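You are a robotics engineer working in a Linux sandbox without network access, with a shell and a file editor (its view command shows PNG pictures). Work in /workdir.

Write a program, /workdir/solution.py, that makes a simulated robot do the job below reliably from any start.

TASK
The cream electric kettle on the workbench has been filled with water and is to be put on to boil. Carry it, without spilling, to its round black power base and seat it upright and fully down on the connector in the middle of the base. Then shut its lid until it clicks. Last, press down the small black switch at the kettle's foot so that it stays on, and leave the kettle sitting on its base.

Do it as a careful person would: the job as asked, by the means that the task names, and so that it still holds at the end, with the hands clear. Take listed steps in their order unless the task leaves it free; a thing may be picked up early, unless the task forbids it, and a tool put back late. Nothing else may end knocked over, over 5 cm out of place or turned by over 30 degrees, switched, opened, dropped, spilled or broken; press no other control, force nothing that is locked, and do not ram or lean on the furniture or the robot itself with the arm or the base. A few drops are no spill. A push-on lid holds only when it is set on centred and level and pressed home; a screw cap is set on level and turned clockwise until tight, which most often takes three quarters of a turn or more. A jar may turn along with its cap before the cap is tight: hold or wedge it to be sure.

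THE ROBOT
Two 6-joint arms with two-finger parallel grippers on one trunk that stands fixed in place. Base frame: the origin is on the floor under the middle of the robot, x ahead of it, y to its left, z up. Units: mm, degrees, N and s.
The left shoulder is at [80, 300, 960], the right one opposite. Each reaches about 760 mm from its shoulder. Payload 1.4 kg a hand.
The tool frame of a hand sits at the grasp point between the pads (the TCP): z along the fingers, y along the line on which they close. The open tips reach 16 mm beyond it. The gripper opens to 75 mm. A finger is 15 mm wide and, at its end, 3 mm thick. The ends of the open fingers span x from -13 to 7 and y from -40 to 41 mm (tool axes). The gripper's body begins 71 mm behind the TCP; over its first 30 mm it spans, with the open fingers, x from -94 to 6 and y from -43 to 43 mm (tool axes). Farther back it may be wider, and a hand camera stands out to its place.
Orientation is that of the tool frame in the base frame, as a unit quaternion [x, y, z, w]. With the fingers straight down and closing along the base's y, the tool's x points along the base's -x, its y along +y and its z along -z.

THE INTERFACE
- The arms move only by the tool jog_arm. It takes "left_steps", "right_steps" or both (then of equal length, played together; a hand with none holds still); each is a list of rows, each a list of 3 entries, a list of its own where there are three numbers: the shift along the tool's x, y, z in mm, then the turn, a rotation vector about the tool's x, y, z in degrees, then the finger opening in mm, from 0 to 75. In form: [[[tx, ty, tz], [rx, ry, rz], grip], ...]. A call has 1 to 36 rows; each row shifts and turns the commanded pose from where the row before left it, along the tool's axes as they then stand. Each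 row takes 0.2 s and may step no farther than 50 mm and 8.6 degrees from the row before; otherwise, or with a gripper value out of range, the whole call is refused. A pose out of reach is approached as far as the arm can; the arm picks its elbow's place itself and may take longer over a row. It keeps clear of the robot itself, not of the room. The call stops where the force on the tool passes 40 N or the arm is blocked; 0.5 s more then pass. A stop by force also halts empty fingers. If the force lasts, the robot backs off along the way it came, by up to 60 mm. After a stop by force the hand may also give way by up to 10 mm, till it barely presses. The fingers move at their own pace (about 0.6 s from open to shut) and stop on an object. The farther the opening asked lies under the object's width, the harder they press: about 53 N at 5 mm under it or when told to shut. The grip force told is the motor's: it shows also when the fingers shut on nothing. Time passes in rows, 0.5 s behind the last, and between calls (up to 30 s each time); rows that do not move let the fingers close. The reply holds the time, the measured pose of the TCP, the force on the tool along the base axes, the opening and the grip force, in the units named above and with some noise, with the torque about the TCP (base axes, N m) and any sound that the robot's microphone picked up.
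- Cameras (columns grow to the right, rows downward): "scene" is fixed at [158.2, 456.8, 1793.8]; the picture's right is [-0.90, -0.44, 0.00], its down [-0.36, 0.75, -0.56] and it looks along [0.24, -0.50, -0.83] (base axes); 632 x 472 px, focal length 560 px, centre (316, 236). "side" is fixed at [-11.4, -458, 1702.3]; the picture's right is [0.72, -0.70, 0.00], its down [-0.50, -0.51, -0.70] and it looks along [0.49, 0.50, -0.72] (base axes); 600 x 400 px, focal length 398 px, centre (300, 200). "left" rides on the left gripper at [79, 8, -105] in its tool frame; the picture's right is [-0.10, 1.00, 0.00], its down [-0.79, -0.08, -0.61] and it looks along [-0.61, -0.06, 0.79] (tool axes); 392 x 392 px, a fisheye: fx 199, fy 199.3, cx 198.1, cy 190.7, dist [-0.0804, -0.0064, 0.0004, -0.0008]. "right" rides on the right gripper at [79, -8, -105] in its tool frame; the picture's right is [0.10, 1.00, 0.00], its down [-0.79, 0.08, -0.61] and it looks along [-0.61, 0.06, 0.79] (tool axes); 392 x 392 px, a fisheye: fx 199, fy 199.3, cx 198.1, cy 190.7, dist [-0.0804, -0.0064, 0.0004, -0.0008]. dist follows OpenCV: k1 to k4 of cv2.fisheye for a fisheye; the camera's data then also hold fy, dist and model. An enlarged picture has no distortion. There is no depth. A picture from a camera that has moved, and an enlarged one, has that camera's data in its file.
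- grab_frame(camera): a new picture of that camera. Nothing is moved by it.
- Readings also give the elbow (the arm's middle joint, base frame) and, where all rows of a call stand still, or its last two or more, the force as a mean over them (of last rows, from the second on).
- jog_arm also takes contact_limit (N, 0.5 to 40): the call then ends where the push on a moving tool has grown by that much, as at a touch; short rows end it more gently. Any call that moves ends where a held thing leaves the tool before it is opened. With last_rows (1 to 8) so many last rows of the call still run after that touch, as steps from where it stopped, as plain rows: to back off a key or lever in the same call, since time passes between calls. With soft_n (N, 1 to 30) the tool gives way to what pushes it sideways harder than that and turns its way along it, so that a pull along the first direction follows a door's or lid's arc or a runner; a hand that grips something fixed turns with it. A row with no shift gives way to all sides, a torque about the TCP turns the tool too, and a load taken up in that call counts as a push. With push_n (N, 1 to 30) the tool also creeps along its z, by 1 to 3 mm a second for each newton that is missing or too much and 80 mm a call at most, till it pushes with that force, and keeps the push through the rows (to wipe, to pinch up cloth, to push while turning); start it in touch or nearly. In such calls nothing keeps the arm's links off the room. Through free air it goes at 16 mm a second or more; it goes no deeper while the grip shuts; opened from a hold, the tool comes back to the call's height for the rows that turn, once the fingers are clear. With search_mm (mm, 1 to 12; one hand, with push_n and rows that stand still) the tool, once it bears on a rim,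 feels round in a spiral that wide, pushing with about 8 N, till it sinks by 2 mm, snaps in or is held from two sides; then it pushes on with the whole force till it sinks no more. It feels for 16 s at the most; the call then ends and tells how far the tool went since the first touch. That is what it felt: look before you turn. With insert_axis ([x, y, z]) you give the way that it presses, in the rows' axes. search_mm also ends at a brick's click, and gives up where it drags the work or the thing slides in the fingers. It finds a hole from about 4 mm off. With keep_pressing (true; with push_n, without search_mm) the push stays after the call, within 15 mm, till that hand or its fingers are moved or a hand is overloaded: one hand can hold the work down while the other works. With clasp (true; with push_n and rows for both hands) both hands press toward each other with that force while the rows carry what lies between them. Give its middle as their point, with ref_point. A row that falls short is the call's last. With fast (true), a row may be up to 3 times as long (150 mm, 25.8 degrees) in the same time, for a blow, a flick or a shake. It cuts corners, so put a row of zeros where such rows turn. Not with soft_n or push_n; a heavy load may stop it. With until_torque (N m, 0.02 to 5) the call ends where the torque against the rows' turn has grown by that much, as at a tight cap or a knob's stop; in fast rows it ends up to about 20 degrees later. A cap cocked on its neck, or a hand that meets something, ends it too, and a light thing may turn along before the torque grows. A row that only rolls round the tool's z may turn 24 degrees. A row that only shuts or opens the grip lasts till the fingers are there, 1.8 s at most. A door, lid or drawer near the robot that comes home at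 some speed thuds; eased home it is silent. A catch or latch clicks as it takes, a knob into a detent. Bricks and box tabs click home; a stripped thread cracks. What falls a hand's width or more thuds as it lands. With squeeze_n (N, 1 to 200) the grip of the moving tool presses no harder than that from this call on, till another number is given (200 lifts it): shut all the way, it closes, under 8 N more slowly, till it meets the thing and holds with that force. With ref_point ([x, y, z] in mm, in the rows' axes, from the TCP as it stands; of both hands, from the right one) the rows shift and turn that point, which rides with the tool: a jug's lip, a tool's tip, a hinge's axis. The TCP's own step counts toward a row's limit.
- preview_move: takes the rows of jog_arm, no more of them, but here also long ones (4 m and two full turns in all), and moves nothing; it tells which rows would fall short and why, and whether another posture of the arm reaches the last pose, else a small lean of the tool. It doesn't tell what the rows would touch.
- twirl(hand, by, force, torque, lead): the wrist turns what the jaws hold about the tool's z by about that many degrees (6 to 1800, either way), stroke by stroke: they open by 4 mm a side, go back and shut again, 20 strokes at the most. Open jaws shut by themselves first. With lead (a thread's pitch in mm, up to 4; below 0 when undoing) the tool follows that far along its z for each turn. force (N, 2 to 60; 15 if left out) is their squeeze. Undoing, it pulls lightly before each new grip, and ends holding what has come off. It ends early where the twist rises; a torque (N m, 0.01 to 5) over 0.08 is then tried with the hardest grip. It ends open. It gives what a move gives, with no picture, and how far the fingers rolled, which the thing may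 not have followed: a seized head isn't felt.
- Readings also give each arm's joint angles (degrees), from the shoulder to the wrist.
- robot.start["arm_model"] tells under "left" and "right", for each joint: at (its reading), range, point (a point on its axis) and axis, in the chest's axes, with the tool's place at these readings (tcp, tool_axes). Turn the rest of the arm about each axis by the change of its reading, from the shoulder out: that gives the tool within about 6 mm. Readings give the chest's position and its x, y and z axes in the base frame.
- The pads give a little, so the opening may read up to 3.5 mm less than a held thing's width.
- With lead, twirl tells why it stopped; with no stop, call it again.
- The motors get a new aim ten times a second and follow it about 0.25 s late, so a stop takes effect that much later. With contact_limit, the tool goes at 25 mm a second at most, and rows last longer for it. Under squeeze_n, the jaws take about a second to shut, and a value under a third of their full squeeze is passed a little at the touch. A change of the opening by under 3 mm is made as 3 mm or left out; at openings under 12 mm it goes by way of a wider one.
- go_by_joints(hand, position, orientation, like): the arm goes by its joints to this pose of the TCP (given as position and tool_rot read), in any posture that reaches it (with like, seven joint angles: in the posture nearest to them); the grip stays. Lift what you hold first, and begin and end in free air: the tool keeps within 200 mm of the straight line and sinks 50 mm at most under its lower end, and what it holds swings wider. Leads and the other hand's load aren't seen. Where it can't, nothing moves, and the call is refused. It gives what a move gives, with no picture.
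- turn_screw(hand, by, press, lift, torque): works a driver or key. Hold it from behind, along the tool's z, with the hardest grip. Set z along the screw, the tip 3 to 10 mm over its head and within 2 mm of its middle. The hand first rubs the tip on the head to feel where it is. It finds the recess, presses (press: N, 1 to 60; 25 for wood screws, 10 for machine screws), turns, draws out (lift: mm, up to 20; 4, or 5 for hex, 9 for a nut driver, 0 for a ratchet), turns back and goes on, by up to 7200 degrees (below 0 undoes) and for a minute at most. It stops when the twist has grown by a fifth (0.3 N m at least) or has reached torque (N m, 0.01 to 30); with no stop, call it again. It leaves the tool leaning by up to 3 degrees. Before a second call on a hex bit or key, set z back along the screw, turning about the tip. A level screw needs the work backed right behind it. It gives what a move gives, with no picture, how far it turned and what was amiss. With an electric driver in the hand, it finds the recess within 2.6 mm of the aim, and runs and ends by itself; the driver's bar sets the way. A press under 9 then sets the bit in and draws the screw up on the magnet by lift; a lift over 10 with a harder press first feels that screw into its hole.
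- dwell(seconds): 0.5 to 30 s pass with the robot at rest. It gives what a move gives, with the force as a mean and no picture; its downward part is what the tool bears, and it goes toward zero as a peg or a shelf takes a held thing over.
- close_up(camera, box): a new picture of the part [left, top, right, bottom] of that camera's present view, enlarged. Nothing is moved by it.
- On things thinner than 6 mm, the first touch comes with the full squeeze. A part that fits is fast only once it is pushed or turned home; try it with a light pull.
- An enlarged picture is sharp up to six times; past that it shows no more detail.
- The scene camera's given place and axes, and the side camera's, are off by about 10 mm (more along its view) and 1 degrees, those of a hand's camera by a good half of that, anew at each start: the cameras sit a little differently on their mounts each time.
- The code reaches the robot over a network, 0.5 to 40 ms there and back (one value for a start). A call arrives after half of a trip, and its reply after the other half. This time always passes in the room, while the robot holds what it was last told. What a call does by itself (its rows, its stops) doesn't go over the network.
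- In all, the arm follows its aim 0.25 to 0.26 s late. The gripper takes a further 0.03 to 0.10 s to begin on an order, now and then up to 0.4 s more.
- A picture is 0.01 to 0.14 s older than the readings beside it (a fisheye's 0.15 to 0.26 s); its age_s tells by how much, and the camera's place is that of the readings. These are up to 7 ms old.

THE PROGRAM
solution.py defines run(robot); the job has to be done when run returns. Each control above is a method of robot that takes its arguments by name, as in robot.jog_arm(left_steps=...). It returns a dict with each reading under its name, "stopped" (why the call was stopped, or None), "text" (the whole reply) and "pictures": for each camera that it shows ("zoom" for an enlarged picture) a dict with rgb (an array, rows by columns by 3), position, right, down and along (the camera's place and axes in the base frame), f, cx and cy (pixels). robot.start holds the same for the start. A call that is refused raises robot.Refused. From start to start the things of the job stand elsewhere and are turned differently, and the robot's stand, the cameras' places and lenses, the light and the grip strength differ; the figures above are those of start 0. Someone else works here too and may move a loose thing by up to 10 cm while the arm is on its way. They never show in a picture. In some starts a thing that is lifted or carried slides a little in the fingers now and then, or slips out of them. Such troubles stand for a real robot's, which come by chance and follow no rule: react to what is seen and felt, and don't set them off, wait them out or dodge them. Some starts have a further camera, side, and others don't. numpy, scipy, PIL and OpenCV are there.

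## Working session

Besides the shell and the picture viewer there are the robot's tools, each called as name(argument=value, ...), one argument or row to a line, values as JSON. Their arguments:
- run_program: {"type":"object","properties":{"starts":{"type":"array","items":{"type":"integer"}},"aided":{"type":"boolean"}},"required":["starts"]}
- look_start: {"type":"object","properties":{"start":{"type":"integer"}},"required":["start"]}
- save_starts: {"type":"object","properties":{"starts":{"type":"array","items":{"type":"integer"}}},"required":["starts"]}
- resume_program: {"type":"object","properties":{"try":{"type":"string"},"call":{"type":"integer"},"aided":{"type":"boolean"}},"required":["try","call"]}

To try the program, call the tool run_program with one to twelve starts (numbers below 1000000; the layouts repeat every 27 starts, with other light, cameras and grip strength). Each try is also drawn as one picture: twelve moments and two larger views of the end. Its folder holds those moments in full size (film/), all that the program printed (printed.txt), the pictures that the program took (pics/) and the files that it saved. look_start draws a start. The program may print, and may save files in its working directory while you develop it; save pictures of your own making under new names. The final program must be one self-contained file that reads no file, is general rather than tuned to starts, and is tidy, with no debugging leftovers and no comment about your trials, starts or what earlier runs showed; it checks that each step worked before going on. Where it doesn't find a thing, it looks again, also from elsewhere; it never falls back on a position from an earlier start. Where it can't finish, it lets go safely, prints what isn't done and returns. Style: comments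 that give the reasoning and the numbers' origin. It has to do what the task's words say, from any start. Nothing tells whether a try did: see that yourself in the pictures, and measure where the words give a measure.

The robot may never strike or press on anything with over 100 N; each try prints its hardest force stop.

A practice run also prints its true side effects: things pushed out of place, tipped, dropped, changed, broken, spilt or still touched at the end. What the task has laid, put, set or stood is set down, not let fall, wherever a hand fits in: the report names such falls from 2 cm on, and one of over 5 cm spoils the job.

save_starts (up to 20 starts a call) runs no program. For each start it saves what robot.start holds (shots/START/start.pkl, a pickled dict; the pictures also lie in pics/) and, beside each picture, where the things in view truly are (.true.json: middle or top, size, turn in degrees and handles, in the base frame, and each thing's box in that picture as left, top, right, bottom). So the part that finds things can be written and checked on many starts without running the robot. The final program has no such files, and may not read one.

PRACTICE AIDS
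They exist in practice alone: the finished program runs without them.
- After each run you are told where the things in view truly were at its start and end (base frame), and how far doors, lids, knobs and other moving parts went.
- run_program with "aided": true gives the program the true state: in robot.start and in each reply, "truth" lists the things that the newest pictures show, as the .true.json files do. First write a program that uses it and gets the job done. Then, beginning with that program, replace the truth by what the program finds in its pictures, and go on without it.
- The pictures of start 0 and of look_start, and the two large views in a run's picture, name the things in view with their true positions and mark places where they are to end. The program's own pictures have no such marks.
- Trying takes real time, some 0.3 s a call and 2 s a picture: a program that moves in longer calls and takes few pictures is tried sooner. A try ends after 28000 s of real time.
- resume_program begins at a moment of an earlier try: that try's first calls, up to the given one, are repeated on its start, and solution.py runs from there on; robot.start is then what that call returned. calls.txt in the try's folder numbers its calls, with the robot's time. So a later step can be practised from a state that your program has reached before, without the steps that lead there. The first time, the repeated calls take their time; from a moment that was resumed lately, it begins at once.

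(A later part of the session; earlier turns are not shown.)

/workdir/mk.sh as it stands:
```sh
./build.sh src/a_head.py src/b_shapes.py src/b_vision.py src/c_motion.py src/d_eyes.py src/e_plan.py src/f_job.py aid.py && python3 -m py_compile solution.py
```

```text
truly, at the end (base frame, mm): kettle middle [607.0, -153.0, 983.0], turned 149.0 degrees; kettle base top [634.0, -167.0, 886.0], turned 87.0 degrees; kettle lid middle [631.0, -168.0, 1084.0], turned to -0.0 degrees (shut 0.0, open 82.0); kettle switch middle [636.0, -59.0, 898.0], turned to 14.0 degrees (shut 0.0, open 14.0); radio middle [584.0, -435.0, 965.0], turned -91.0 degrees; plastic sheet middle [526.0, 306.0, 870.0], turned -91.0 degrees; radio volume knob middle [531.0, -486.0, 925.0], turned to 0.0 degrees (shut 0.0, open 270.0); radio tuning knob middle [530.0, -533.0, 925.0], turned to 0.0 degrees (shut 0.0, open 270.0); blister mould middle [529.0, 451.0, 873.0], turned -91.0 degrees; kettle base middle [634.0, -167.0, 881.0], turned -93.0 degrees
truly, parts that move: kettle lid turns from 0 (shut) to 82 (open) degrees: 81.9 at the start, -0 to 81.9 on the way, -0 at the end; kettle switch turns from 0 (shut) to 14 (open) degrees: -0 at the start, -0 to 14 on the way, 14 at the end; scenery drawer slides from 0 (shut) to 330 (open) mm: 0 at the start, 0 to 0 on the way, 0 at the end; vacuum former vacuum key slides from 0 (shut) to 3 (open) mm: -0 at the start, -0 to -0 on the way, -0 at the end; vacuum former power switch turns from -12 (shut) to 12 (open) degrees: -12 at the start, -12 to -12 on the way, -12 at the end; radio volume knob turns from 0 (shut) to 270 (open) degrees: 0 at the start, 0 to 0 on the way, 0 at the end; radio tuning knob turns from 0 (shut) to 270 (open) degrees: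 0 at the start, 0 to 0 on the way, 0 at the end; tea drawer slides from 0 (shut) to 330 (open) mm: 0 at the start, 0 to 0 on the way, 0 at the end
The kettle sits on its base, shut and switched on.

start 2033: the program ran to its end; ended at 227 s after 237 calls; force stops 0; side effects: none; picture: runs/028_start2033/film.png
truly, at the start (base frame, mm): kettle middle [590.0, 24.0, 954.0], turned -94.0 degrees; kettle base top [623.0, -227.0, 872.0], turned -107.0 degrees; kettle lid middle [589.0, 3.0, 1112.0], turned to 81.9 degrees (shut 0.0, open 82.0); kettle switch middle [492.0, 8.0, 878.0], turned to -0.0 degrees (shut 0.0, open 14.0); plastic sheet middle [544.0, 270.0, 857.0], turned -94.0 degrees; blister mould middle [556.0, 415.0, 859.0], turned -94.0 degrees; kettle base middle [623.0, -227.0, 867.0], turned 73.0 degrees; radio middle [559.0, -473.0, 952.0], turned -94.0 degrees; radio volume knob middle [504.0, -521.0, 912.0], turned to 0.0 degrees (shut 0.0, open 270.0); tea drawer middle [581.0, -344.0, 721.0], slid to 0.0 (shut 0.0, open 330.0); radio tuning knob middle [500.0, -568.0, 912.0], turned to 0.0 degrees (shut 0.0, open 270.0); scenery drawer middle [621.0, 184.0, 720.0], slid to 0.0 (shut 0.0, open 330.0); vacuum former power switch middle [699.0, 348.0, 897.0], turned to -12.0 degrees (shut -12.0, open 12.0); filament spool middle [578.0, 579.0, 888.0], turned 116.0 degrees; battery charger volts knob middle [718.0, -403.0, 934.0], turned to 0.0 degrees (shut 0.0, open 270.0); battery charger power button middle [725.0, -399.0, 886.0], slid to -0.0 (shut 0.0, open 2.0)
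truly, at the end (base frame, mm): kettle middle [595.0, -211.0, 970.0], turned 150.0 degrees; kettle base top [623.0, -227.0, 872.0], turned -107.0 degrees; kettle lid middle [619.0, -225.0, 1070.0], turned to -0.0 degrees (shut 0.0, open 82.0); kettle switch middle [623.0, -116.0, 884.0], turned to 14.0 degrees (shut 0.0, open 14.0); plastic sheet middle [544.0, 270.0, 857.0], turned -94.0 degrees; radio middle [559.0, -473.0, 952.0], turned -94.0 degrees; blister mould middle [556.0, 415.0, 859.0], turned -94.0 degrees; radio volume knob middle [504.0, -521.0, 912.0], turned to 0.0 degrees (shut 0.0, open 270.0)
truly, parts that move: kettle lid turns from 0 (shut) to 82 (open) degrees: 81.9 at the start, -0 to 81.9 on the way, -0 at the end; kettle switch turns from 0 (shut) to 14 (open) degrees: -0 at the start, -0 to 14 on the way, 14 at the end; radio volume knob turns from 0 (shut) to 270 (open) degrees: 0 at the start, 0 to 0 on the way, 0 at the end; tea drawer slides from 0 (shut) to 330 (open) mm: 0 at the start, 0 to 0 on the way, 0 at the end; radio tuning knob turns from 0 (shut) to 270 (open) degrees: 0 at the start, 0 to 0 on the way, 0 at the end; scenery drawer slides from 0 (shut) to 330 (open) mm: 0 at the start, 0 to 0 on the way, 0 at the end; vacuum former power switch turns from -12 (shut) to 12 (open) degrees: -12 at the start, -12 to -12 on the way, -12 at the end; battery charger volts knob turns from 0 (shut) to 270 (open) degrees: 0 at the start, 0 to 0 on the way, 0 at the end
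The kettle sits on its base, shut and switched on.

start 2034: the program ran to its end; ended at 147 s after 148 calls; force stops 0; side effects: none; picture: runs/028_start2034/film.png
truly, at the start (base frame, mm): kettle middle [562.0, 42.0, 967.0], turned -93.0 degrees; kettle base top [586.0, -195.0, 885.0], turned 172.0 degrees; kettle lid middle [561.0, 20.0, 1125.0], turned to 81.9 degrees (shut 0.0, open 82.0); kettle switch middle [464.0, 22.0, 891.0], turned to -0.0 degrees (shut 0.0, open 14.0); plastic sheet middle [508.0, 286.0, 870.0], turned -93.0 degrees; blister mould middle [514.0, 431.0, 872.0], turned -93.0 degrees; scenery drawer middle [588.0, 202.0, 733.0], slid to 0.0 (shut 0.0, open 330.0); vacuum former power switch middle [660.0, 369.0, 910.0], turned to -12.0 degrees (shut -12.0, open 12.0); radio volume knob middle [492.0, -506.0, 924.0], turned to 0.0 degrees (shut 0.0, open 270.0); radio middle [546.0, -457.0, 965.0], turned -93.0 degrees; kettle base middle [586.0, -195.0, 880.0], turned -8.0 degrees; tea drawer middle [564.0, -327.0, 733.0], slid to 0.0 (shut 0.0, open 330.0); radio tuning knob middle [490.0, -553.0, 924.0], turned to 0.0 degrees (shut 0.0, open 270.0); filament spool middle [532.0, 595.0, 901.0], turned 117.0 degrees; vacuum former middle [768.0, 274.0, 915.0], turned -93.0 degrees; vacuum former lid middle [780.0, 274.0, 981.0], turned to -0.0 degrees (shut 0.0, open 100.0)
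truly, at the end (base frame, mm): kettle middle [554.0, -198.0, 983.0], turned -175.0 degrees; kettle lid middle [582.0, -196.0, 1083.0], turned to -0.0 degrees (shut 0.0, open 82.0); kettle switch middle [522.0, -105.0, 897.0], turned to 14.0 degrees (shut 0.0, open 14.0); plastic sheet middle [508.0, 286.0, 870.0], turned -93.0 degrees; radio middle [546.0, -457.0, 965.0], turned -93.0 degrees; radio volume knob middle [492.0, -506.0, 924.0], turned to 0.0 degrees (shut 0.0, open 270.0); blister mould middle [514.0, 431.0, 872.0], turned -93.0 degrees; kettle base middle [586.0, -195.0, 880.0], turned -8.0 degrees; radio tuning knob middle [490.0, -553.0, 924.0], turned to 0.0 degrees (shut 0.0, open 270.0); vacuum former vacuum key middle [653.0, 219.0, 911.0], slid to -0.0 (shut 0.0, open 3.0); vacuum former power switch middle [660.0, 369.0, 910.0], turned to -12.0 degrees (shut -12.0, open 12.0)
truly, parts that move: kettle lid turns from 0 (shut) to 82 (open) degrees: 81.9 at the start, -0 to 81.9 on the way, -0 at the end; kettle switch turns from 0 (shut) to 14 (open) degrees: -0 at the start, -0 to 14 on the way, 14 at the end; scenery drawer slides from 0 (shut) to 330 (open) mm: 0 at the start, 0 to 0 on the way, 0 at the end; vacuum former power switch turns from -12 (shut) to 12 (open) degrees: -12 at the start, -12 to -12 on the way, -12 at the end; radio volume knob turns from 0 (shut) to 270 (open) degrees: 0 at the start, 0 to 0 on the way, 0 at the end; tea drawer slides from 0 (shut) to 330 (open) mm: 0 at the start, 0 to 0 on the way, 0 at the end; radio tuning knob turns from 0 (shut) to 270 (open) degrees: 0 at the start, 0 to 0 on the way, 0 at the end; vacuum former lid turns from 0 (shut) to 100 (open) degrees: -0 at the start, -0 to -0 on the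 way, -0 at the end
The kettle sits on its base, shut and switched on.

start 2036: the program ran to its end; ended at 157 s after 155 calls; force stops 0; side effects: none; picture: runs/028_start2036/film.png
truly, at the start (base frame, mm): kettle middle [546.0, 32.0, 954.0], turned -90.0 degrees; kettle base top [596.0, -199.0, 873.0], turned -2.0 degrees; kettle lid middle [547.0, 11.0, 1113.0], turned to 81.9 degrees (shut 0.0, open 82.0); kettle switch middle [450.0, 8.0, 878.0], turned to -0.0 degrees (shut 0.0, open 14.0); plastic sheet middle [480.0, 274.0, 857.0], turned -90.0 degrees; blister mould middle [479.0, 419.0, 860.0], turned -90.0 degrees; kettle base middle [596.0, -199.0, 868.0], turned 178.0 degrees; vacuum former power switch middle [627.0, 364.0, 898.0], turned to -12.0 degrees (shut -12.0, open 12.0); radio middle [556.0, -466.0, 952.0], turned -90.0 degrees; tea drawer middle [568.0, -336.0, 721.0], slid to 0.0 (shut 0.0, open 330.0); radio volume knob middle [505.0, -518.0, 912.0], turned to 0.0 degrees (shut 0.0, open 270.0); scenery drawer middle [564.0, 194.0, 721.0], slid to 0.0 (shut 0.0, open 330.0); radio tuning knob middle [506.0, -565.0, 912.0], turned to 0.0 degrees (shut 0.0, open 270.0); filament spool middle [488.0, 584.0, 889.0], turned 120.0 degrees; battery charger volts knob middle [709.0, -383.0, 934.0], turned to 0.0 degrees (shut 0.0, open 270.0); vacuum former middle [740.0, 275.0, 902.0], turned -90.0 degrees
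truly, at the end (base frame, mm): kettle middle [563.0, -201.0, 970.0], turned -175.0 degrees; kettle base top [596.0, -199.0, 873.0], turned -2.0 degrees; kettle lid middle [591.0, -199.0, 1071.0], turned to -0.0 degrees (shut 0.0, open 82.0); kettle switch middle [532.0, -108.0, 885.0], turned to 14.0 degrees (shut 0.0, open 14.0); plastic sheet middle [480.0, 274.0, 857.0], turned -90.0 degrees; blister mould middle [479.0, 419.0, 860.0], turned -90.0 degrees; radio middle [556.0, -466.0, 952.0], turned -90.0 degrees; radio volume knob middle [505.0, -518.0, 912.0], turned to 0.0 degrees (shut 0.0, open 270.0); vacuum former vacuum key middle [629.0, 214.0, 898.0], slid to -0.0 (shut 0.0, open 3.0); vacuum former power switch middle [627.0, 364.0, 898.0], turned to -12.0 degrees (shut -12.0, open 12.0); kettle base middle [596.0, -199.0, 868.0], turned 178.0 degrees; radio tuning knob middle [506.0, -565.0, 912.0], turned to 0.0 degrees (shut 0.0, open 270.0)
truly, parts that move: kettle lid turns from 0 (shut) to 82 (open) degrees: 81.9 at the start, -0 to 81.9 on the way, -0 at the end; kettle switch turns from 0 (shut) to 14 (open) degrees: -0 at the start, -0 to 14 on the way, 14 at the end; vacuum former power switch turns from -12 (shut) to 12 (open) degrees: -12 at the start, -12 to -12 on the way, -12 at the end; tea drawer slides from 0 (shut) to 330 (open) mm: 0 at the start, 0 to 0 on the way, 0 at the end; radio volume knob turns from 0 (shut) to 270 (open) degrees: 0 at the start, 0 to 0 on the way, 0 at the end; scenery drawer slides from 0 (shut) to 330 (open) mm: 0 at the start, 0 to 0 on the way, 0 at the end; radio tuning knob turns from 0 (shut) to 270 (open) degrees: 0 at the start, 0 to 0 on the way, 0 at the end; battery charger volts knob turns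 from 0 (shut) to 270 (open) degrees: 0 at the start, 0 to 0 on the way, 0 at the end
The kettle sits on its base, shut and switched on.

start 2037: the program ran to its end; ended at 218 s after 227 calls; force stops 0; side effects: none; picture: runs/028_start2037/film.png
truly, at the start (base frame, mm): kettle middle [462.0, 53.0, 963.0], turned -30.0 degrees; kettle base top [591.0, -224.0, 882.0], turned -9.0 degrees; kettle lid middle [481.0, 43.0, 1121.0], turned to 81.9 degrees (shut 0.0, open 82.0); kettle switch middle [434.0, -42.0, 887.0], turned to -0.0 degrees (shut 0.0, open 14.0); plastic sheet middle [454.0, 262.0, 866.0], turned -88.0 degrees; blister mould middle [449.0, 407.0, 869.0], turned -88.0 degrees; kettle base middle [591.0, -224.0, 877.0], turned 171.0 degrees; vacuum former power switch middle [599.0, 357.0, 907.0], turned to -12.0 degrees (shut -12.0, open 12.0); tea drawer middle [558.0, -345.0, 730.0], slid to 0.0 (shut 0.0, open 330.0); vacuum former vacuum key middle [605.0, 207.0, 907.0], slid to -0.0 (shut 0.0, open 3.0); radio middle [550.0, -475.0, 961.0], turned -88.0 degrees; scenery drawer middle [540.0, 185.0, 730.0], slid to 0.0 (shut 0.0, open 330.0); radio volume knob middle [501.0, -529.0, 921.0], turned to 0.0 degrees (shut 0.0, open 270.0); filament spool middle [454.0, 572.0, 898.0], turned 122.0 degrees; radio tuning knob middle [502.0, -576.0, 921.0], turned to 0.0 degrees (shut 0.0, open 270.0); vacuum former middle [714.0, 270.0, 911.0], turned -88.0 degrees
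truly, at the end (base frame, mm): kettle middle [557.0, -226.0, 979.0], turned -175.0 degrees; kettle base top [591.0, -224.0, 882.0], turned -9.0 degrees; kettle lid middle [585.0, -224.0, 1080.0], turned to -0.0 degrees (shut 0.0, open 82.0); kettle switch middle [526.0, -133.0, 894.0], turned to 14.0 degrees (shut 0.0, open 14.0); plastic sheet middle [454.0, 262.0, 866.0], turned -88.0 degrees; blister mould middle [449.0, 407.0, 869.0], turned -88.0 degrees; radio middle [550.0, -475.0, 961.0], turned -88.0 degrees; vacuum former vacuum key middle [605.0, 207.0, 907.0], slid to -0.0 (shut 0.0, open 3.0); vacuum former power switch middle [599.0, 357.0, 907.0], turned to -12.0 degrees (shut -12.0, open 12.0); radio volume knob middle [501.0, -529.0, 921.0], turned to 0.0 degrees (shut 0.0, open 270.0); kettle base middle [591.0, -224.0, 877.0], turned 171.0 degrees; filament spool middle [454.0, 572.0, 898.0], turned 122.0 degrees; radio tuning knob middle [502.0, -576.0, 921.0], turned to 0.0 degrees (shut 0.0, open 270.0); vacuum former lid middle [726.0, 271.0, 977.0], turned to -0.0 degrees (shut 0.0, open 100.0)
truly, parts that move: kettle lid turns from 0 (shut) to 82 (open) degrees: 81.9 at the start, -0 to 81.9 on the way, -0 at the end; kettle switch turns from 0 (shut) to 14 (open) degrees: -0 at the start, -0 to 14 on the way, 14 at the end; vacuum former power switch turns from -12 (shut) to 12 (open) degrees: -12 at the start, -12 to -12 on the way, -12 at the end; tea drawer slides from 0 (shut) to 330 (open) mm: 0 at the start, 0 to 0 on the way, 0 at the end; vacuum former vacuum key slides from 0 (shut) to 3 (open) mm: -0 at the start, -0 to -0 on the way, -0 at the end; scenery drawer slides from 0 (shut) to 330 (open) mm: 0 at the start, 0 to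 0 on the way, 0 at the end; radio volume knob turns from 0 (shut) to 270 (open) degrees: 0 at the start, 0 to 0 on the way, 0 at the end; radio tuning knob turns from 0 (shut) to 270 (open) degrees: 0 at the start, 0 to 0 on the way, 0 at the end
The kettle sits on its base, shut and switched on.

start 2039: the program ran to its end; ended at 144 s after 144 calls; force stops 0; side effects: none; picture: runs/028_start2039/film.png
truly, at the start (base frame, mm): kettle middle [455.0, 119.0, 948.0], turned 179.0 degrees; kettle base top [613.0, -96.0, 867.0], turned -70.0 degrees; kettle lid middle [433.0, 119.0, 1107.0], turned to 81.9 degrees (shut 0.0, open 82.0); kettle switch middle [433.0, 216.0, 873.0], turned to -0.0 degrees (shut 0.0, open 14.0); plastic sheet middle [444.0, 368.0, 852.0], turned -85.0 degrees; radio volume knob middle [536.0, -419.0, 906.0], turned to 0.0 degrees (shut 0.0, open 270.0); radio middle [582.0, -363.0, 947.0], turned -85.0 degrees; scenery drawer middle [534.0, 296.0, 715.0], slid to 0.0 (shut 0.0, open 330.0); blister mould middle [431.0, 512.0, 854.0], turned -85.0 degrees; radio tuning knob middle [540.0, -466.0, 906.0], turned to 0.0 degrees (shut 0.0, open 270.0); vacuum former power switch middle [583.0, 471.0, 892.0], turned to -12.0 degrees (shut -12.0, open 12.0); tea drawer middle [583.0, -232.0, 715.0], slid to 0.0 (shut 0.0, open 330.0); kettle base middle [613.0, -96.0, 862.0], turned 110.0 degrees; vacuum former middle [703.0, 391.0, 897.0], turned -85.0 degrees; battery charger volts knob middle [728.0, -267.0, 929.0], turned to 0.0 degrees (shut 0.0, open 270.0); vacuum former lid middle [715.0, 392.0, 963.0], turned to -0.0 degrees (shut 0.0, open 100.0)
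truly, at the end (base frame, mm): kettle middle [584.0, -80.0, 964.0], turned 149.0 degrees; kettle base top [613.0, -96.0, 867.0], turned -70.0 degrees; kettle lid middle [608.0, -95.0, 1065.0], turned to -0.0 degrees (shut 0.0, open 82.0); kettle switch middle [613.0, 14.0, 879.0], turned to 14.0 degrees (shut 0.0, open 14.0); radio middle [582.0, -363.0, 947.0], turned -85.0 degrees; radio volume knob middle [536.0, -419.0, 906.0], turned to 0.0 degrees (shut 0.0, open 270.0); plastic sheet middle [444.0, 368.0, 852.0], turned -85.0 degrees; radio tuning knob middle [540.0, -466.0, 906.0], turned to 0.0 degrees (shut 0.0, open 270.0); vacuum former vacuum key middle [597.0, 321.0, 892.0], slid to -0.0 (shut 0.0, open 3.0); blister mould middle [431.0, 512.0, 854.0], turned -85.0 degrees; vacuum former power switch middle [583.0, 471.0, 892.0], turned to -12.0 degrees (shut -12.0, open 12.0)
truly, parts that move: kettle lid turns from 0 (shut) to 82 (open) degrees: 81.9 at the start, -0 to 82 on the way, -0 at the end; kettle switch turns from 0 (shut) to 14 (open) degrees: -0 at the start, -0 to 14 on the way, 14 at the end; radio volume knob turns from 0 (shut) to 270 (open) degrees: 0 at the start, 0 to 0 on the way, 0 at the end; scenery drawer slides from 0 (shut) to 330 (open) mm: 0 at the start, 0 to 0 on the way, 0 at the end; radio tuning knob turns from 0 (shut) to 270 (open) degrees: 0 at the start, 0 to 0 on the way, 0 at the end; vacuum former power switch turns from -12 (shut) to 12 (open) degrees: -12 at the start, -12 to -12 on the way, -12 at the end; tea drawer slides from 0 (shut) to 330 (open) mm: 0 at the start, 0 to 0 on the way, 0 at the end; battery charger volts knob turns from 0 (shut) to 270 (open) degrees: 0 at the start, 0 to 0 on the way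, 0 at the end
The kettle sits on its base, shut and switched on.

start 2040: the program ran to its end; ended at 152 s after 161 calls; force stops 0; side effects: none; picture: runs/028_start2040/film.png
truly, at the start (base frame, mm): kettle middle [584.0, 60.0, 959.0], turned -89.0 degrees; kettle base top [606.0, -155.0, 878.0], turned -91.0 degrees; kettle lid middle [585.0, 38.0, 1117.0], turned to 81.9 degrees (shut 0.0, open 82.0); kettle switch middle [487.0, 34.0, 883.0], turned to -0.0 degrees (shut 0.0, open 14.0); plastic sheet middle [514.0, 300.0, 862.0], turned -89.0 degrees; blister mould middle [511.0, 445.0, 864.0], turned -89.0 degrees; radio volume knob middle [550.0, -491.0, 917.0], turned to 0.0 degrees (shut 0.0, open 270.0); kettle base middle [606.0, -155.0, 873.0], turned 89.0 degrees; radio middle [600.0, -439.0, 957.0], turned -89.0 degrees; tea drawer middle [610.0, -308.0, 726.0], slid to 0.0 (shut 0.0, open 330.0); scenery drawer middle [599.0, 222.0, 726.0], slid to 0.0 (shut 0.0, open 330.0); vacuum former vacuum key middle [664.0, 243.0, 903.0], slid to -0.0 (shut 0.0, open 3.0); vacuum former power switch middle [660.0, 393.0, 903.0], turned to -12.0 degrees (shut -12.0, open 12.0); radio tuning knob middle [550.0, -538.0, 917.0], turned to 0.0 degrees (shut 0.0, open 270.0); filament spool middle [518.0, 610.0, 894.0], turned 121.0 degrees; battery charger volts knob middle [752.0, -353.0, 939.0], turned to 0.0 degrees (shut 0.0, open 270.0)
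truly, at the end (base frame, mm): kettle middle [570.0, -158.0, 975.0], turned -176.0 degrees; kettle base top [606.0, -155.0, 878.0], turned -91.0 degrees; kettle lid middle [598.0, -156.0, 1076.0], turned to -0.0 degrees (shut 0.0, open 82.0); kettle switch middle [540.0, -64.0, 890.0], turned to 14.0 degrees (shut 0.0, open 14.0); plastic sheet middle [514.0, 300.0, 862.0], turned -89.0 degrees; radio middle [600.0, -439.0, 957.0], turned -89.0 degrees; blister mould middle [511.0, 445.0, 864.0], turned -89.0 degrees; radio volume knob middle [550.0, -491.0, 917.0], turned to 0.0 degrees (shut 0.0, open 270.0); radio tuning knob middle [550.0, -538.0, 917.0], turned to 0.0 degrees (shut 0.0, open 270.0); vacuum former vacuum key middle [664.0, 243.0, 903.0], slid to -0.0 (shut 0.0, open 3.0); kettle base middle [606.0, -155.0, 873.0], turned 89.0 degrees; vacuum former power switch middle [660.0, 393.0, 903.0], turned to -12.0 degrees (shut -12.0, open 12.0)
truly, parts that move: kettle lid turns from 0 (shut) to 82 (open) degrees: 81.9 at the start, -0 to 81.9 on the way, -0 at the end; kettle switch turns from 0 (shut) to 14 (open) degrees: -0 at the start, -0 to 14 on the way, 14 at the end; radio volume knob turns from 0 (shut) to 270 (open) degrees: 0 at the start, 0 to 0 on the way, 0 at the end; tea drawer slides from 0 (shut) to 330 (open) mm: 0 at the start, 0 to 0 on the way, 0 at the end; scenery drawer slides from 0 (shut) to 330 (open) mm: 0 at the start, 0 to 0 on the way, 0 at the end; vacuum former vacuum key slides from 0 (shut) to 3 (open) mm: -0 at the start, -0 to -0 on the way, -0 at the end; vacuum former power switch turns from -12 (shut) to 12 (open) degrees: -12 at the start, -12 to -12 on the way, -12 at the end; radio tuning knob turns from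 0 (shut) to 270 (open) degrees: 0 at the start, 0 to 0 on the way, 0 at the end
The kettle sits on its base, shut and switched on.

start 2042: the program ran to its end; ended at 287 s after 293 calls; force stops 0; side effects: none; picture: runs/028_start2042/film.png
truly, at the start (base frame, mm): kettle middle [557.0, 29.0, 959.0], turned -90.0 degrees; kettle base top [613.0, -220.0, 877.0], turned 176.0 degrees; kettle lid middle [557.0, 8.0, 1117.0], turned to 81.9 degrees (shut 0.0, open 82.0); kettle switch middle [460.0, 6.0, 883.0], turned to -0.0 degrees (shut 0.0, open 14.0); plastic sheet middle [493.0, 271.0, 862.0], turned -90.0 degrees; blister mould middle [493.0, 416.0, 864.0], turned -90.0 degrees; kettle base middle [613.0, -220.0, 872.0], turned -4.0 degrees; tea drawer middle [574.0, -339.0, 726.0], slid to 0.0 (shut 0.0, open 330.0); radio middle [562.0, -469.0, 957.0], turned -90.0 degrees; radio volume knob middle [510.0, -521.0, 917.0], turned to 0.0 degrees (shut 0.0, open 270.0); vacuum former power switch middle [641.0, 361.0, 902.0], turned to -12.0 degrees (shut -12.0, open 12.0); scenery drawer middle [576.0, 191.0, 725.0], slid to 0.0 (shut 0.0, open 330.0); radio tuning knob middle [510.0, -568.0, 917.0], turned to 0.0 degrees (shut 0.0, open 270.0); filament spool middle [504.0, 581.0, 893.0], turned 120.0 degrees; battery charger volts knob middle [716.0, -387.0, 939.0], turned to 0.0 degrees (shut 0.0, open 270.0); battery charger power button middle [722.0, -383.0, 891.0], slid to -0.0 (shut 0.0, open 2.0)
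truly, at the end (base frame, mm): kettle middle [584.0, -203.0, 975.0], turned 150.0 degrees; kettle lid middle [608.0, -217.0, 1075.0], turned to -0.0 degrees (shut 0.0, open 82.0); kettle switch middle [611.0, -108.0, 889.0], turned to 14.0 degrees (shut 0.0, open 14.0); plastic sheet middle [493.0, 271.0, 862.0], turned -90.0 degrees; blister mould middle [493.0, 416.0, 864.0], turned -90.0 degrees; radio middle [562.0, -469.0, 957.0], turned -90.0 degrees; radio volume knob middle [510.0, -521.0, 917.0], turned to 0.0 degrees (shut 0.0, open 270.0); vacuum former vacuum key middle [641.0, 211.0, 903.0], slid to -0.0 (shut 0.0, open 3.0); vacuum former power switch middle [641.0, 361.0, 902.0], turned to -12.0 degrees (shut -12.0, open 12.0); kettle base middle [613.0, -220.0, 872.0], turned -4.0 degrees; radio tuning knob middle [510.0, -568.0, 917.0], turned to 0.0 degrees (shut 0.0, open 270.0); filament spool middle [504.0, 581.0, 893.0], turned 120.0 degrees
truly, parts that move: kettle lid turns from 0 (shut) to 82 (open) degrees: 81.9 at the start, -0 to 81.9 on the way, -0 at the end; kettle switch turns from 0 (shut) to 14 (open) degrees: -0 at the start, -0 to 14 on the way, 14 at the end; tea drawer slides from 0 (shut) to 330 (open) mm: 0 at the start, 0 to 0 on the way, 0 at the end; radio volume knob turns from 0 (shut) to 270 (open) degrees: 0 at the start, 0 to 0 on the way, 0 at the end; vacuum former power switch turns from -12 (shut) to 12 (open) degrees: -12 at the start, -12 to -12 on the way, -12 at the end; scenery drawer slides from 0 (shut) to 330 (open) mm: 0 at the start, 0 to 0 on the way, 0 at the end; radio tuning knob turns from 0 (shut) to 270 (open) degrees: 0 at the start, 0 to 0 on the way, 0 at the end; battery charger volts knob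 turns from 0 (shut) to 270 (open) degrees: 0 at the start, 0 to 0 on the way, 0 at the end
Setback: the kettle has slid in the fingers
The kettle sits on its base, shut and switched on.

start 2043: the program ran to its end; ended at 217 s after 211 calls; force stops 0; side effects: none; picture: runs/028_start2043/film.png
truly, at the start (base frame, mm): kettle middle [487.0, 19.0, 948.0], turned -143.0 degrees; kettle base top [500.0, -245.0, 867.0], turned -100.0 degrees; kettle lid middle [470.0, 5.0, 1106.0], turned to 81.9 degrees (shut 0.0, open 82.0); kettle switch middle [410.0, 81.0, 872.0], turned to -0.0 degrees (shut 0.0, open 14.0); plastic sheet middle [511.0, 232.0, 851.0], turned -97.0 degrees; blister mould middle [528.0, 376.0, 853.0], turned -97.0 degrees; kettle base middle [500.0, -245.0, 862.0], turned 80.0 degrees; filament spool middle [558.0, 539.0, 883.0], turned 113.0 degrees; tea drawer middle [520.0, -383.0, 715.0], slid to 0.0 (shut 0.0, open 330.0); radio middle [492.0, -511.0, 946.0], turned -97.0 degrees; radio volume knob middle [435.0, -556.0, 906.0], turned to 0.0 degrees (shut 0.0, open 270.0); scenery drawer middle [584.0, 143.0, 715.0], slid to 0.0 (shut 0.0, open 330.0); radio tuning knob middle [429.0, -603.0, 906.0], turned to 0.0 degrees (shut 0.0, open 270.0); battery charger volts knob middle [655.0, -448.0, 928.0], turned to 0.0 degrees (shut 0.0, open 270.0); vacuum former middle [769.0, 201.0, 896.0], turned -97.0 degrees; vacuum former lid middle [781.0, 199.0, 962.0], turned to -0.0 degrees (shut 0.0, open 100.0)
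truly, at the end (base frame, mm): kettle middle [470.0, -246.0, 964.0], turned -175.0 degrees; kettle base top [500.0, -245.0, 867.0], turned -100.0 degrees; kettle lid middle [498.0, -244.0, 1065.0], turned to -0.0 degrees (shut 0.0, open 82.0); kettle switch middle [438.0, -153.0, 879.0], turned to 14.0 degrees (shut 0.0, open 14.0); kettle base middle [500.0, -245.0, 862.0], turned 80.0 degrees; plastic sheet middle [511.0, 232.0, 851.0], turned -97.0 degrees; radio middle [492.0, -511.0, 946.0], turned -97.0 degrees; blister mould middle [528.0, 376.0, 853.0], turned -97.0 degrees; radio volume knob middle [435.0, -556.0, 906.0], turned to 0.0 degrees (shut 0.0, open 270.0); radio tuning knob middle [429.0, -603.0, 906.0], turned to 0.0 degrees (shut 0.0, open 270.0); vacuum former power switch middle [669.0, 304.0, 892.0], turned to -12.0 degrees (shut -12.0, open 12.0); battery charger volts knob middle [655.0, -448.0, 928.0], turned to 0.0 degrees (shut 0.0, open 270.0)
truly, parts that move: kettle lid turns from 0 (shut) to 82 (open) degrees: 81.9 at the start, -0 to 81.9 on the way, -0 at the end; kettle switch turns from 0 (shut) to 14 (open) degrees: -0 at the start, -0 to 14 on the way, 14 at the end; tea drawer slides from 0 (shut) to 330 (open) mm: 0 at the start, 0 to 0 on the way, 0 at the end; radio volume knob turns from 0 (shut) to 270 (open) degrees: 0 at the start, 0 to 0 on the way, 0 at the end; scenery drawer slides from 0 (shut) to 330 (open) mm: 0 at the start, 0 to 0 on the way, 0 at the end; radio tuning knob turns from 0 (shut) to 270 (open) degrees: 0 at the start, 0 to 0 on the way, 0 at the end; battery charger volts knob turns from 0 (shut) to 270 (open) degrees: 0 at the start, 0 to 0 on the way, 0 at the end; vacuum former lid turns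 from 0 (shut) to 100 (open) degrees: -0 at the start, -0 to -0 on the way, -0 at the end
Setback: the kettle has slid in the fingers
The kettle sits on its base, shut and switched on.
```

View /workdir/runs/028_start2028/film.png

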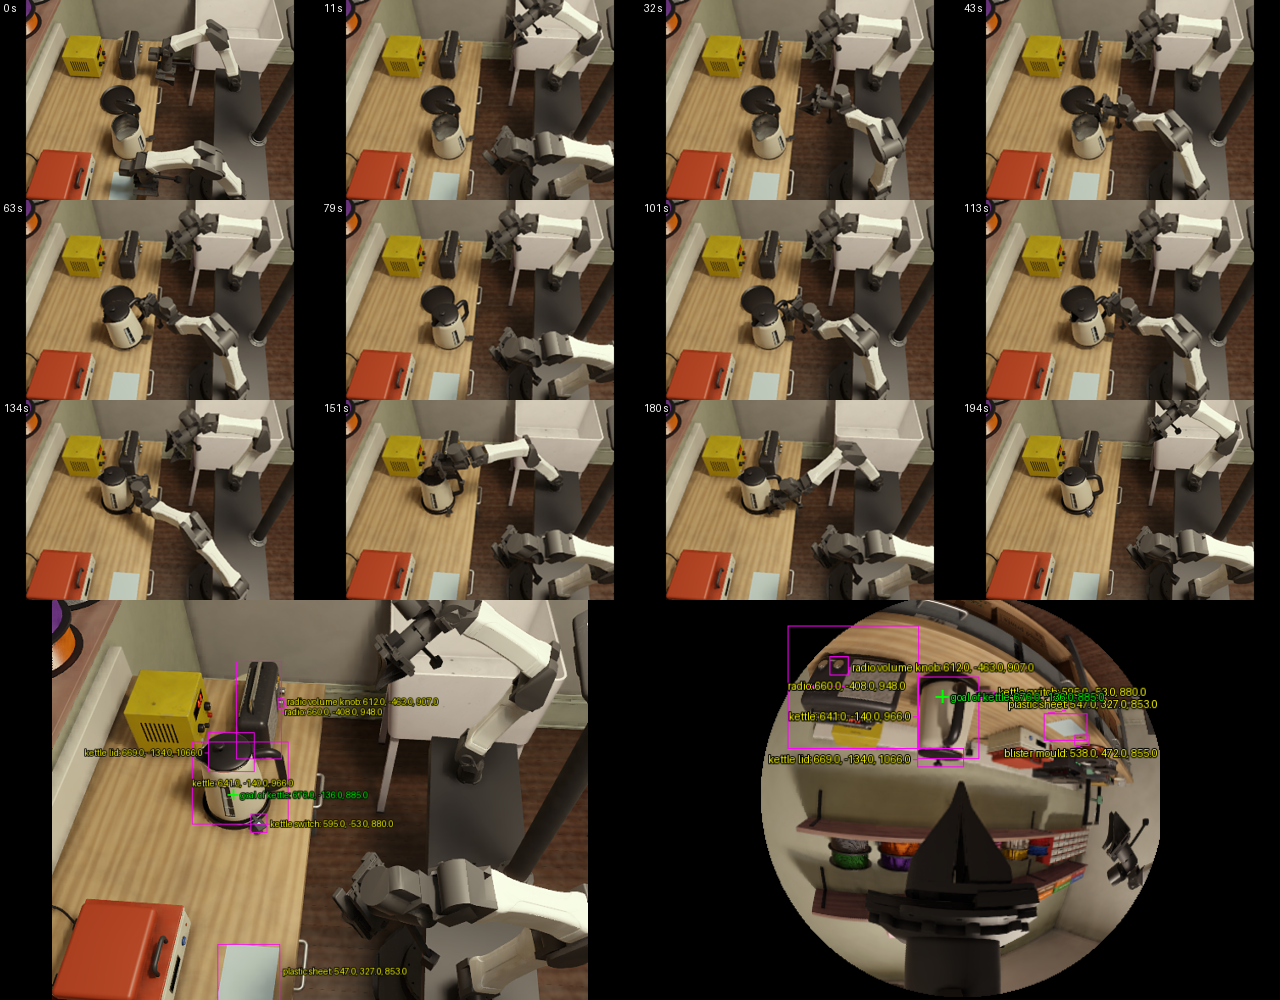

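View /workdir/runs/028_start2030/film.png

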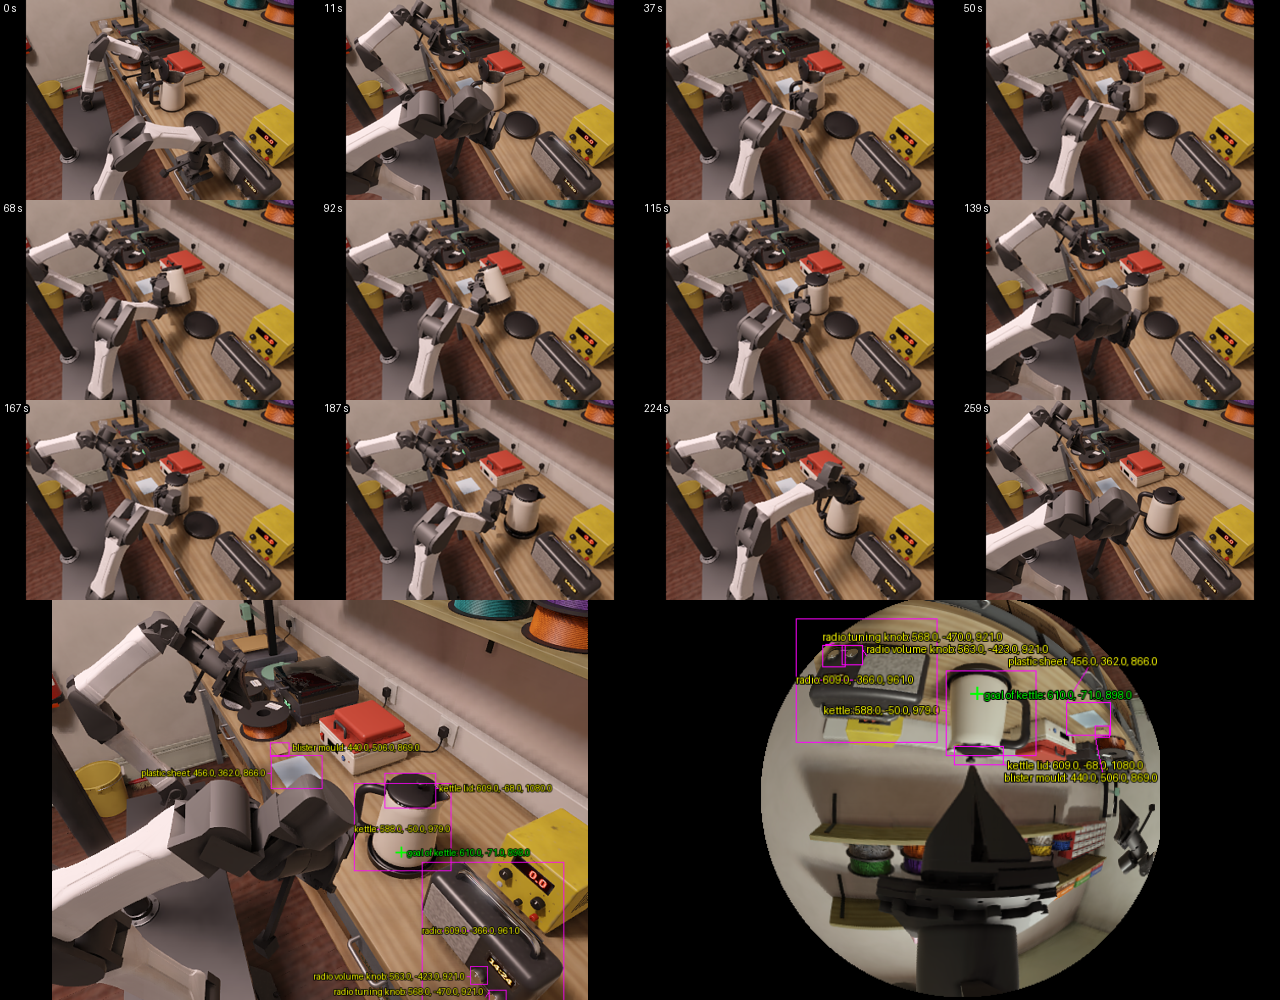

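```bash
cd /workdir && ./mk.sh && grep -n "NOSIDE\|FAULTS_ON" aid.py | head -4
```

```text
1:NOSIDE=False
49:    if NOSIDE: robot.start['pictures'].pop('side',None)
55:FAULTS_ON=False
57:    if not FAULTS_ON: return
```

run_program(
  starts=[2028,2030],
  aided=true,
)

```text
start 2028: the program ran to its end; ended at 211 s after 215 calls; force stops 0; side effects: none; picture: runs/029_start2028/film.png
truly, at the start (base frame, mm): kettle middle [559.0, 81.0, 950.0], turned -98.0 degrees; kettle base top [678.0, -136.0, 868.0], turned 93.0 degrees; kettle lid middle [557.0, 60.0, 1108.0], turned to 81.9 degrees (shut 0.0, open 82.0); kettle switch middle [461.0, 71.0, 874.0], turned to -0.0 degrees (shut 0.0, open 14.0); plastic sheet middle [547.0, 327.0, 853.0], turned -87.0 degrees; blister mould middle [538.0, 472.0, 855.0], turned -87.0 degrees; radio volume knob middle [612.0, -463.0, 907.0], turned to 0.0 degrees (shut 0.0, open 270.0); radio middle [660.0, -408.0, 948.0], turned -87.0 degrees; scenery drawer middle [634.0, 252.0, 716.0], slid to 0.0 (shut 0.0, open 330.0); vacuum former vacuum key middle [698.0, 275.0, 894.0], slid to -0.0 (shut 0.0, open 3.0); radio tuning knob middle [614.0, -509.0, 907.0], turned to 0.0 degrees (shut 0.0, open 270.0); vacuum former power switch middle [689.0, 425.0, 893.0], turned to -12.0 degrees (shut -12.0, open 12.0); tea drawer middle [665.0, -277.0, 716.0], slid to 0.0 (shut 0.0, open 330.0); kettle base middle [678.0, -136.0, 863.0], turned -87.0 degrees; filament spool middle [539.0, 637.0, 884.0], turned 123.0 degrees; vacuum former middle [806.0, 342.0, 898.0], turned -87.0 degrees
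truly, at the end (base frame, mm): kettle middle [647.0, -122.0, 966.0], turned 150.0 degrees; kettle base top [678.0, -136.0, 868.0], turned 93.0 degrees; kettle lid middle [671.0, -136.0, 1066.0], turned to -0.0 degrees (shut 0.0, open 82.0); kettle switch middle [675.0, -28.0, 880.0], turned to 14.0 degrees (shut 0.0, open 14.0); plastic sheet middle [547.0, 327.0, 853.0], turned -87.0 degrees; radio middle [660.0, -408.0, 948.0], turned -87.0 degrees; radio volume knob middle [612.0, -463.0, 907.0], turned to 0.0 degrees (shut 0.0, open 270.0); blister mould middle [538.0, 472.0, 855.0], turned -87.0 degrees
truly, parts that move: kettle lid turns from 0 (shut) to 82 (open) degrees: 81.9 at the start, -0 to 82 on the way, -0 at the end; kettle switch turns from 0 (shut) to 14 (open) degrees: -0 at the start, -0 to 14 on the way, 14 at the end; radio volume knob turns from 0 (shut) to 270 (open) degrees: 0 at the start, 0 to 0 on the way, 0 at the end; scenery drawer slides from 0 (shut) to 330 (open) mm: 0 at the start, 0 to 0 on the way, 0 at the end; vacuum former vacuum key slides from 0 (shut) to 3 (open) mm: -0 at the start, -0 to -0 on the way, -0 at the end; radio tuning knob turns from 0 (shut) to 270 (open) degrees: 0 at the start, 0 to 0 on the way, 0 at the end; vacuum former power switch turns from -12 (shut) to 12 (open) degrees: -12 at the start, -12 to -12 on the way, -12 at the end; tea drawer slides from 0 (shut) to 330 (open) mm: 0 at the start, 0 to 0 on the way, 0 at the end
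The kettle sits on its base, shut and switched on.

start 2030: the program ran to its end; ended at 302 s after 286 calls; force stops 0; side effects: none; picture: runs/029_start2030/film.png
truly, at the start (base frame, mm): kettle middle [504.0, 143.0, 963.0], turned -177.0 degrees; kettle base top [610.0, -71.0, 882.0], turned -105.0 degrees; kettle lid middle [482.0, 141.0, 1121.0], turned to 81.9 degrees (shut 0.0, open 82.0); kettle switch middle [475.0, 238.0, 887.0], turned to -0.0 degrees (shut 0.0, open 14.0); plastic sheet middle [456.0, 362.0, 866.0], turned -84.0 degrees; blister mould middle [440.0, 506.0, 869.0], turned -84.0 degrees; radio volume knob middle [563.0, -423.0, 921.0], turned to 0.0 degrees (shut 0.0, open 270.0); scenery drawer middle [548.0, 291.0, 730.0], slid to 0.0 (shut 0.0, open 330.0); radio middle [609.0, -366.0, 961.0], turned -84.0 degrees; radio tuning knob middle [568.0, -470.0, 921.0], turned to 0.0 degrees (shut 0.0, open 270.0); vacuum former power switch middle [593.0, 467.0, 907.0], turned to -12.0 degrees (shut -12.0, open 12.0); tea drawer middle [606.0, -235.0, 730.0], slid to 0.0 (shut 0.0, open 330.0); kettle base middle [610.0, -71.0, 877.0], turned 75.0 degrees; vacuum former middle [714.0, 390.0, 911.0], turned -84.0 degrees; vacuum former lid middle [727.0, 391.0, 977.0], turned to -0.0 degrees (shut 0.0, open 100.0); battery charger volts knob middle [752.0, -267.0, 943.0], turned to 0.0 degrees (shut 0.0, open 270.0)
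truly, at the end (base frame, mm): kettle middle [580.0, -76.0, 979.0], turned -174.0 degrees; kettle base top [610.0, -71.0, 882.0], turned -104.0 degrees; kettle lid middle [607.0, -74.0, 1080.0], turned to -0.0 degrees (shut 0.0, open 82.0); kettle switch middle [547.0, 17.0, 894.0], turned to 14.0 degrees (shut 0.0, open 14.0); plastic sheet middle [456.0, 362.0, 866.0], turned -84.0 degrees; radio middle [609.0, -366.0, 961.0], turned -84.0 degrees; radio volume knob middle [563.0, -423.0, 921.0], turned to 0.0 degrees (shut 0.0, open 270.0); vacuum former vacuum key middle [610.0, 318.0, 907.0], slid to -0.0 (shut 0.0, open 3.0); radio tuning knob middle [568.0, -470.0, 921.0], turned to 0.0 degrees (shut 0.0, open 270.0); blister mould middle [440.0, 506.0, 869.0], turned -84.0 degrees; vacuum former power switch middle [593.0, 467.0, 907.0], turned to -12.0 degrees (shut -12.0, open 12.0)
truly, parts that move: kettle lid turns from 0 (shut) to 82 (open) degrees: 81.9 at the start, -0 to 81.9 on the way, -0 at the end; kettle switch turns from 0 (shut) to 14 (open) degrees: -0 at the start, -0 to 14 on the way, 14 at the end; radio volume knob turns from 0 (shut) to 270 (open) degrees: 0 at the start, 0 to 0 on the way, 0 at the end; scenery drawer slides from 0 (shut) to 330 (open) mm: 0 at the start, 0 to 0 on the way, 0 at the end; radio tuning knob turns from 0 (shut) to 270 (open) degrees: 0 at the start, 0 to 0 on the way, 0 at the end; vacuum former power switch turns from -12 (shut) to 12 (open) degrees: -12 at the start, -12 to -12 on the way, -12 at the end; tea drawer slides from 0 (shut) to 330 (open) mm: 0 at the start, 0 to 0 on the way, 0 at the end; vacuum former lid turns from 0 (shut) to 100 (open) degrees: -0 at the start, -0 to -0 on the way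, -0 at the end
Setback: the kettle was lost from view
The kettle sits on its base, shut and switched on.
```

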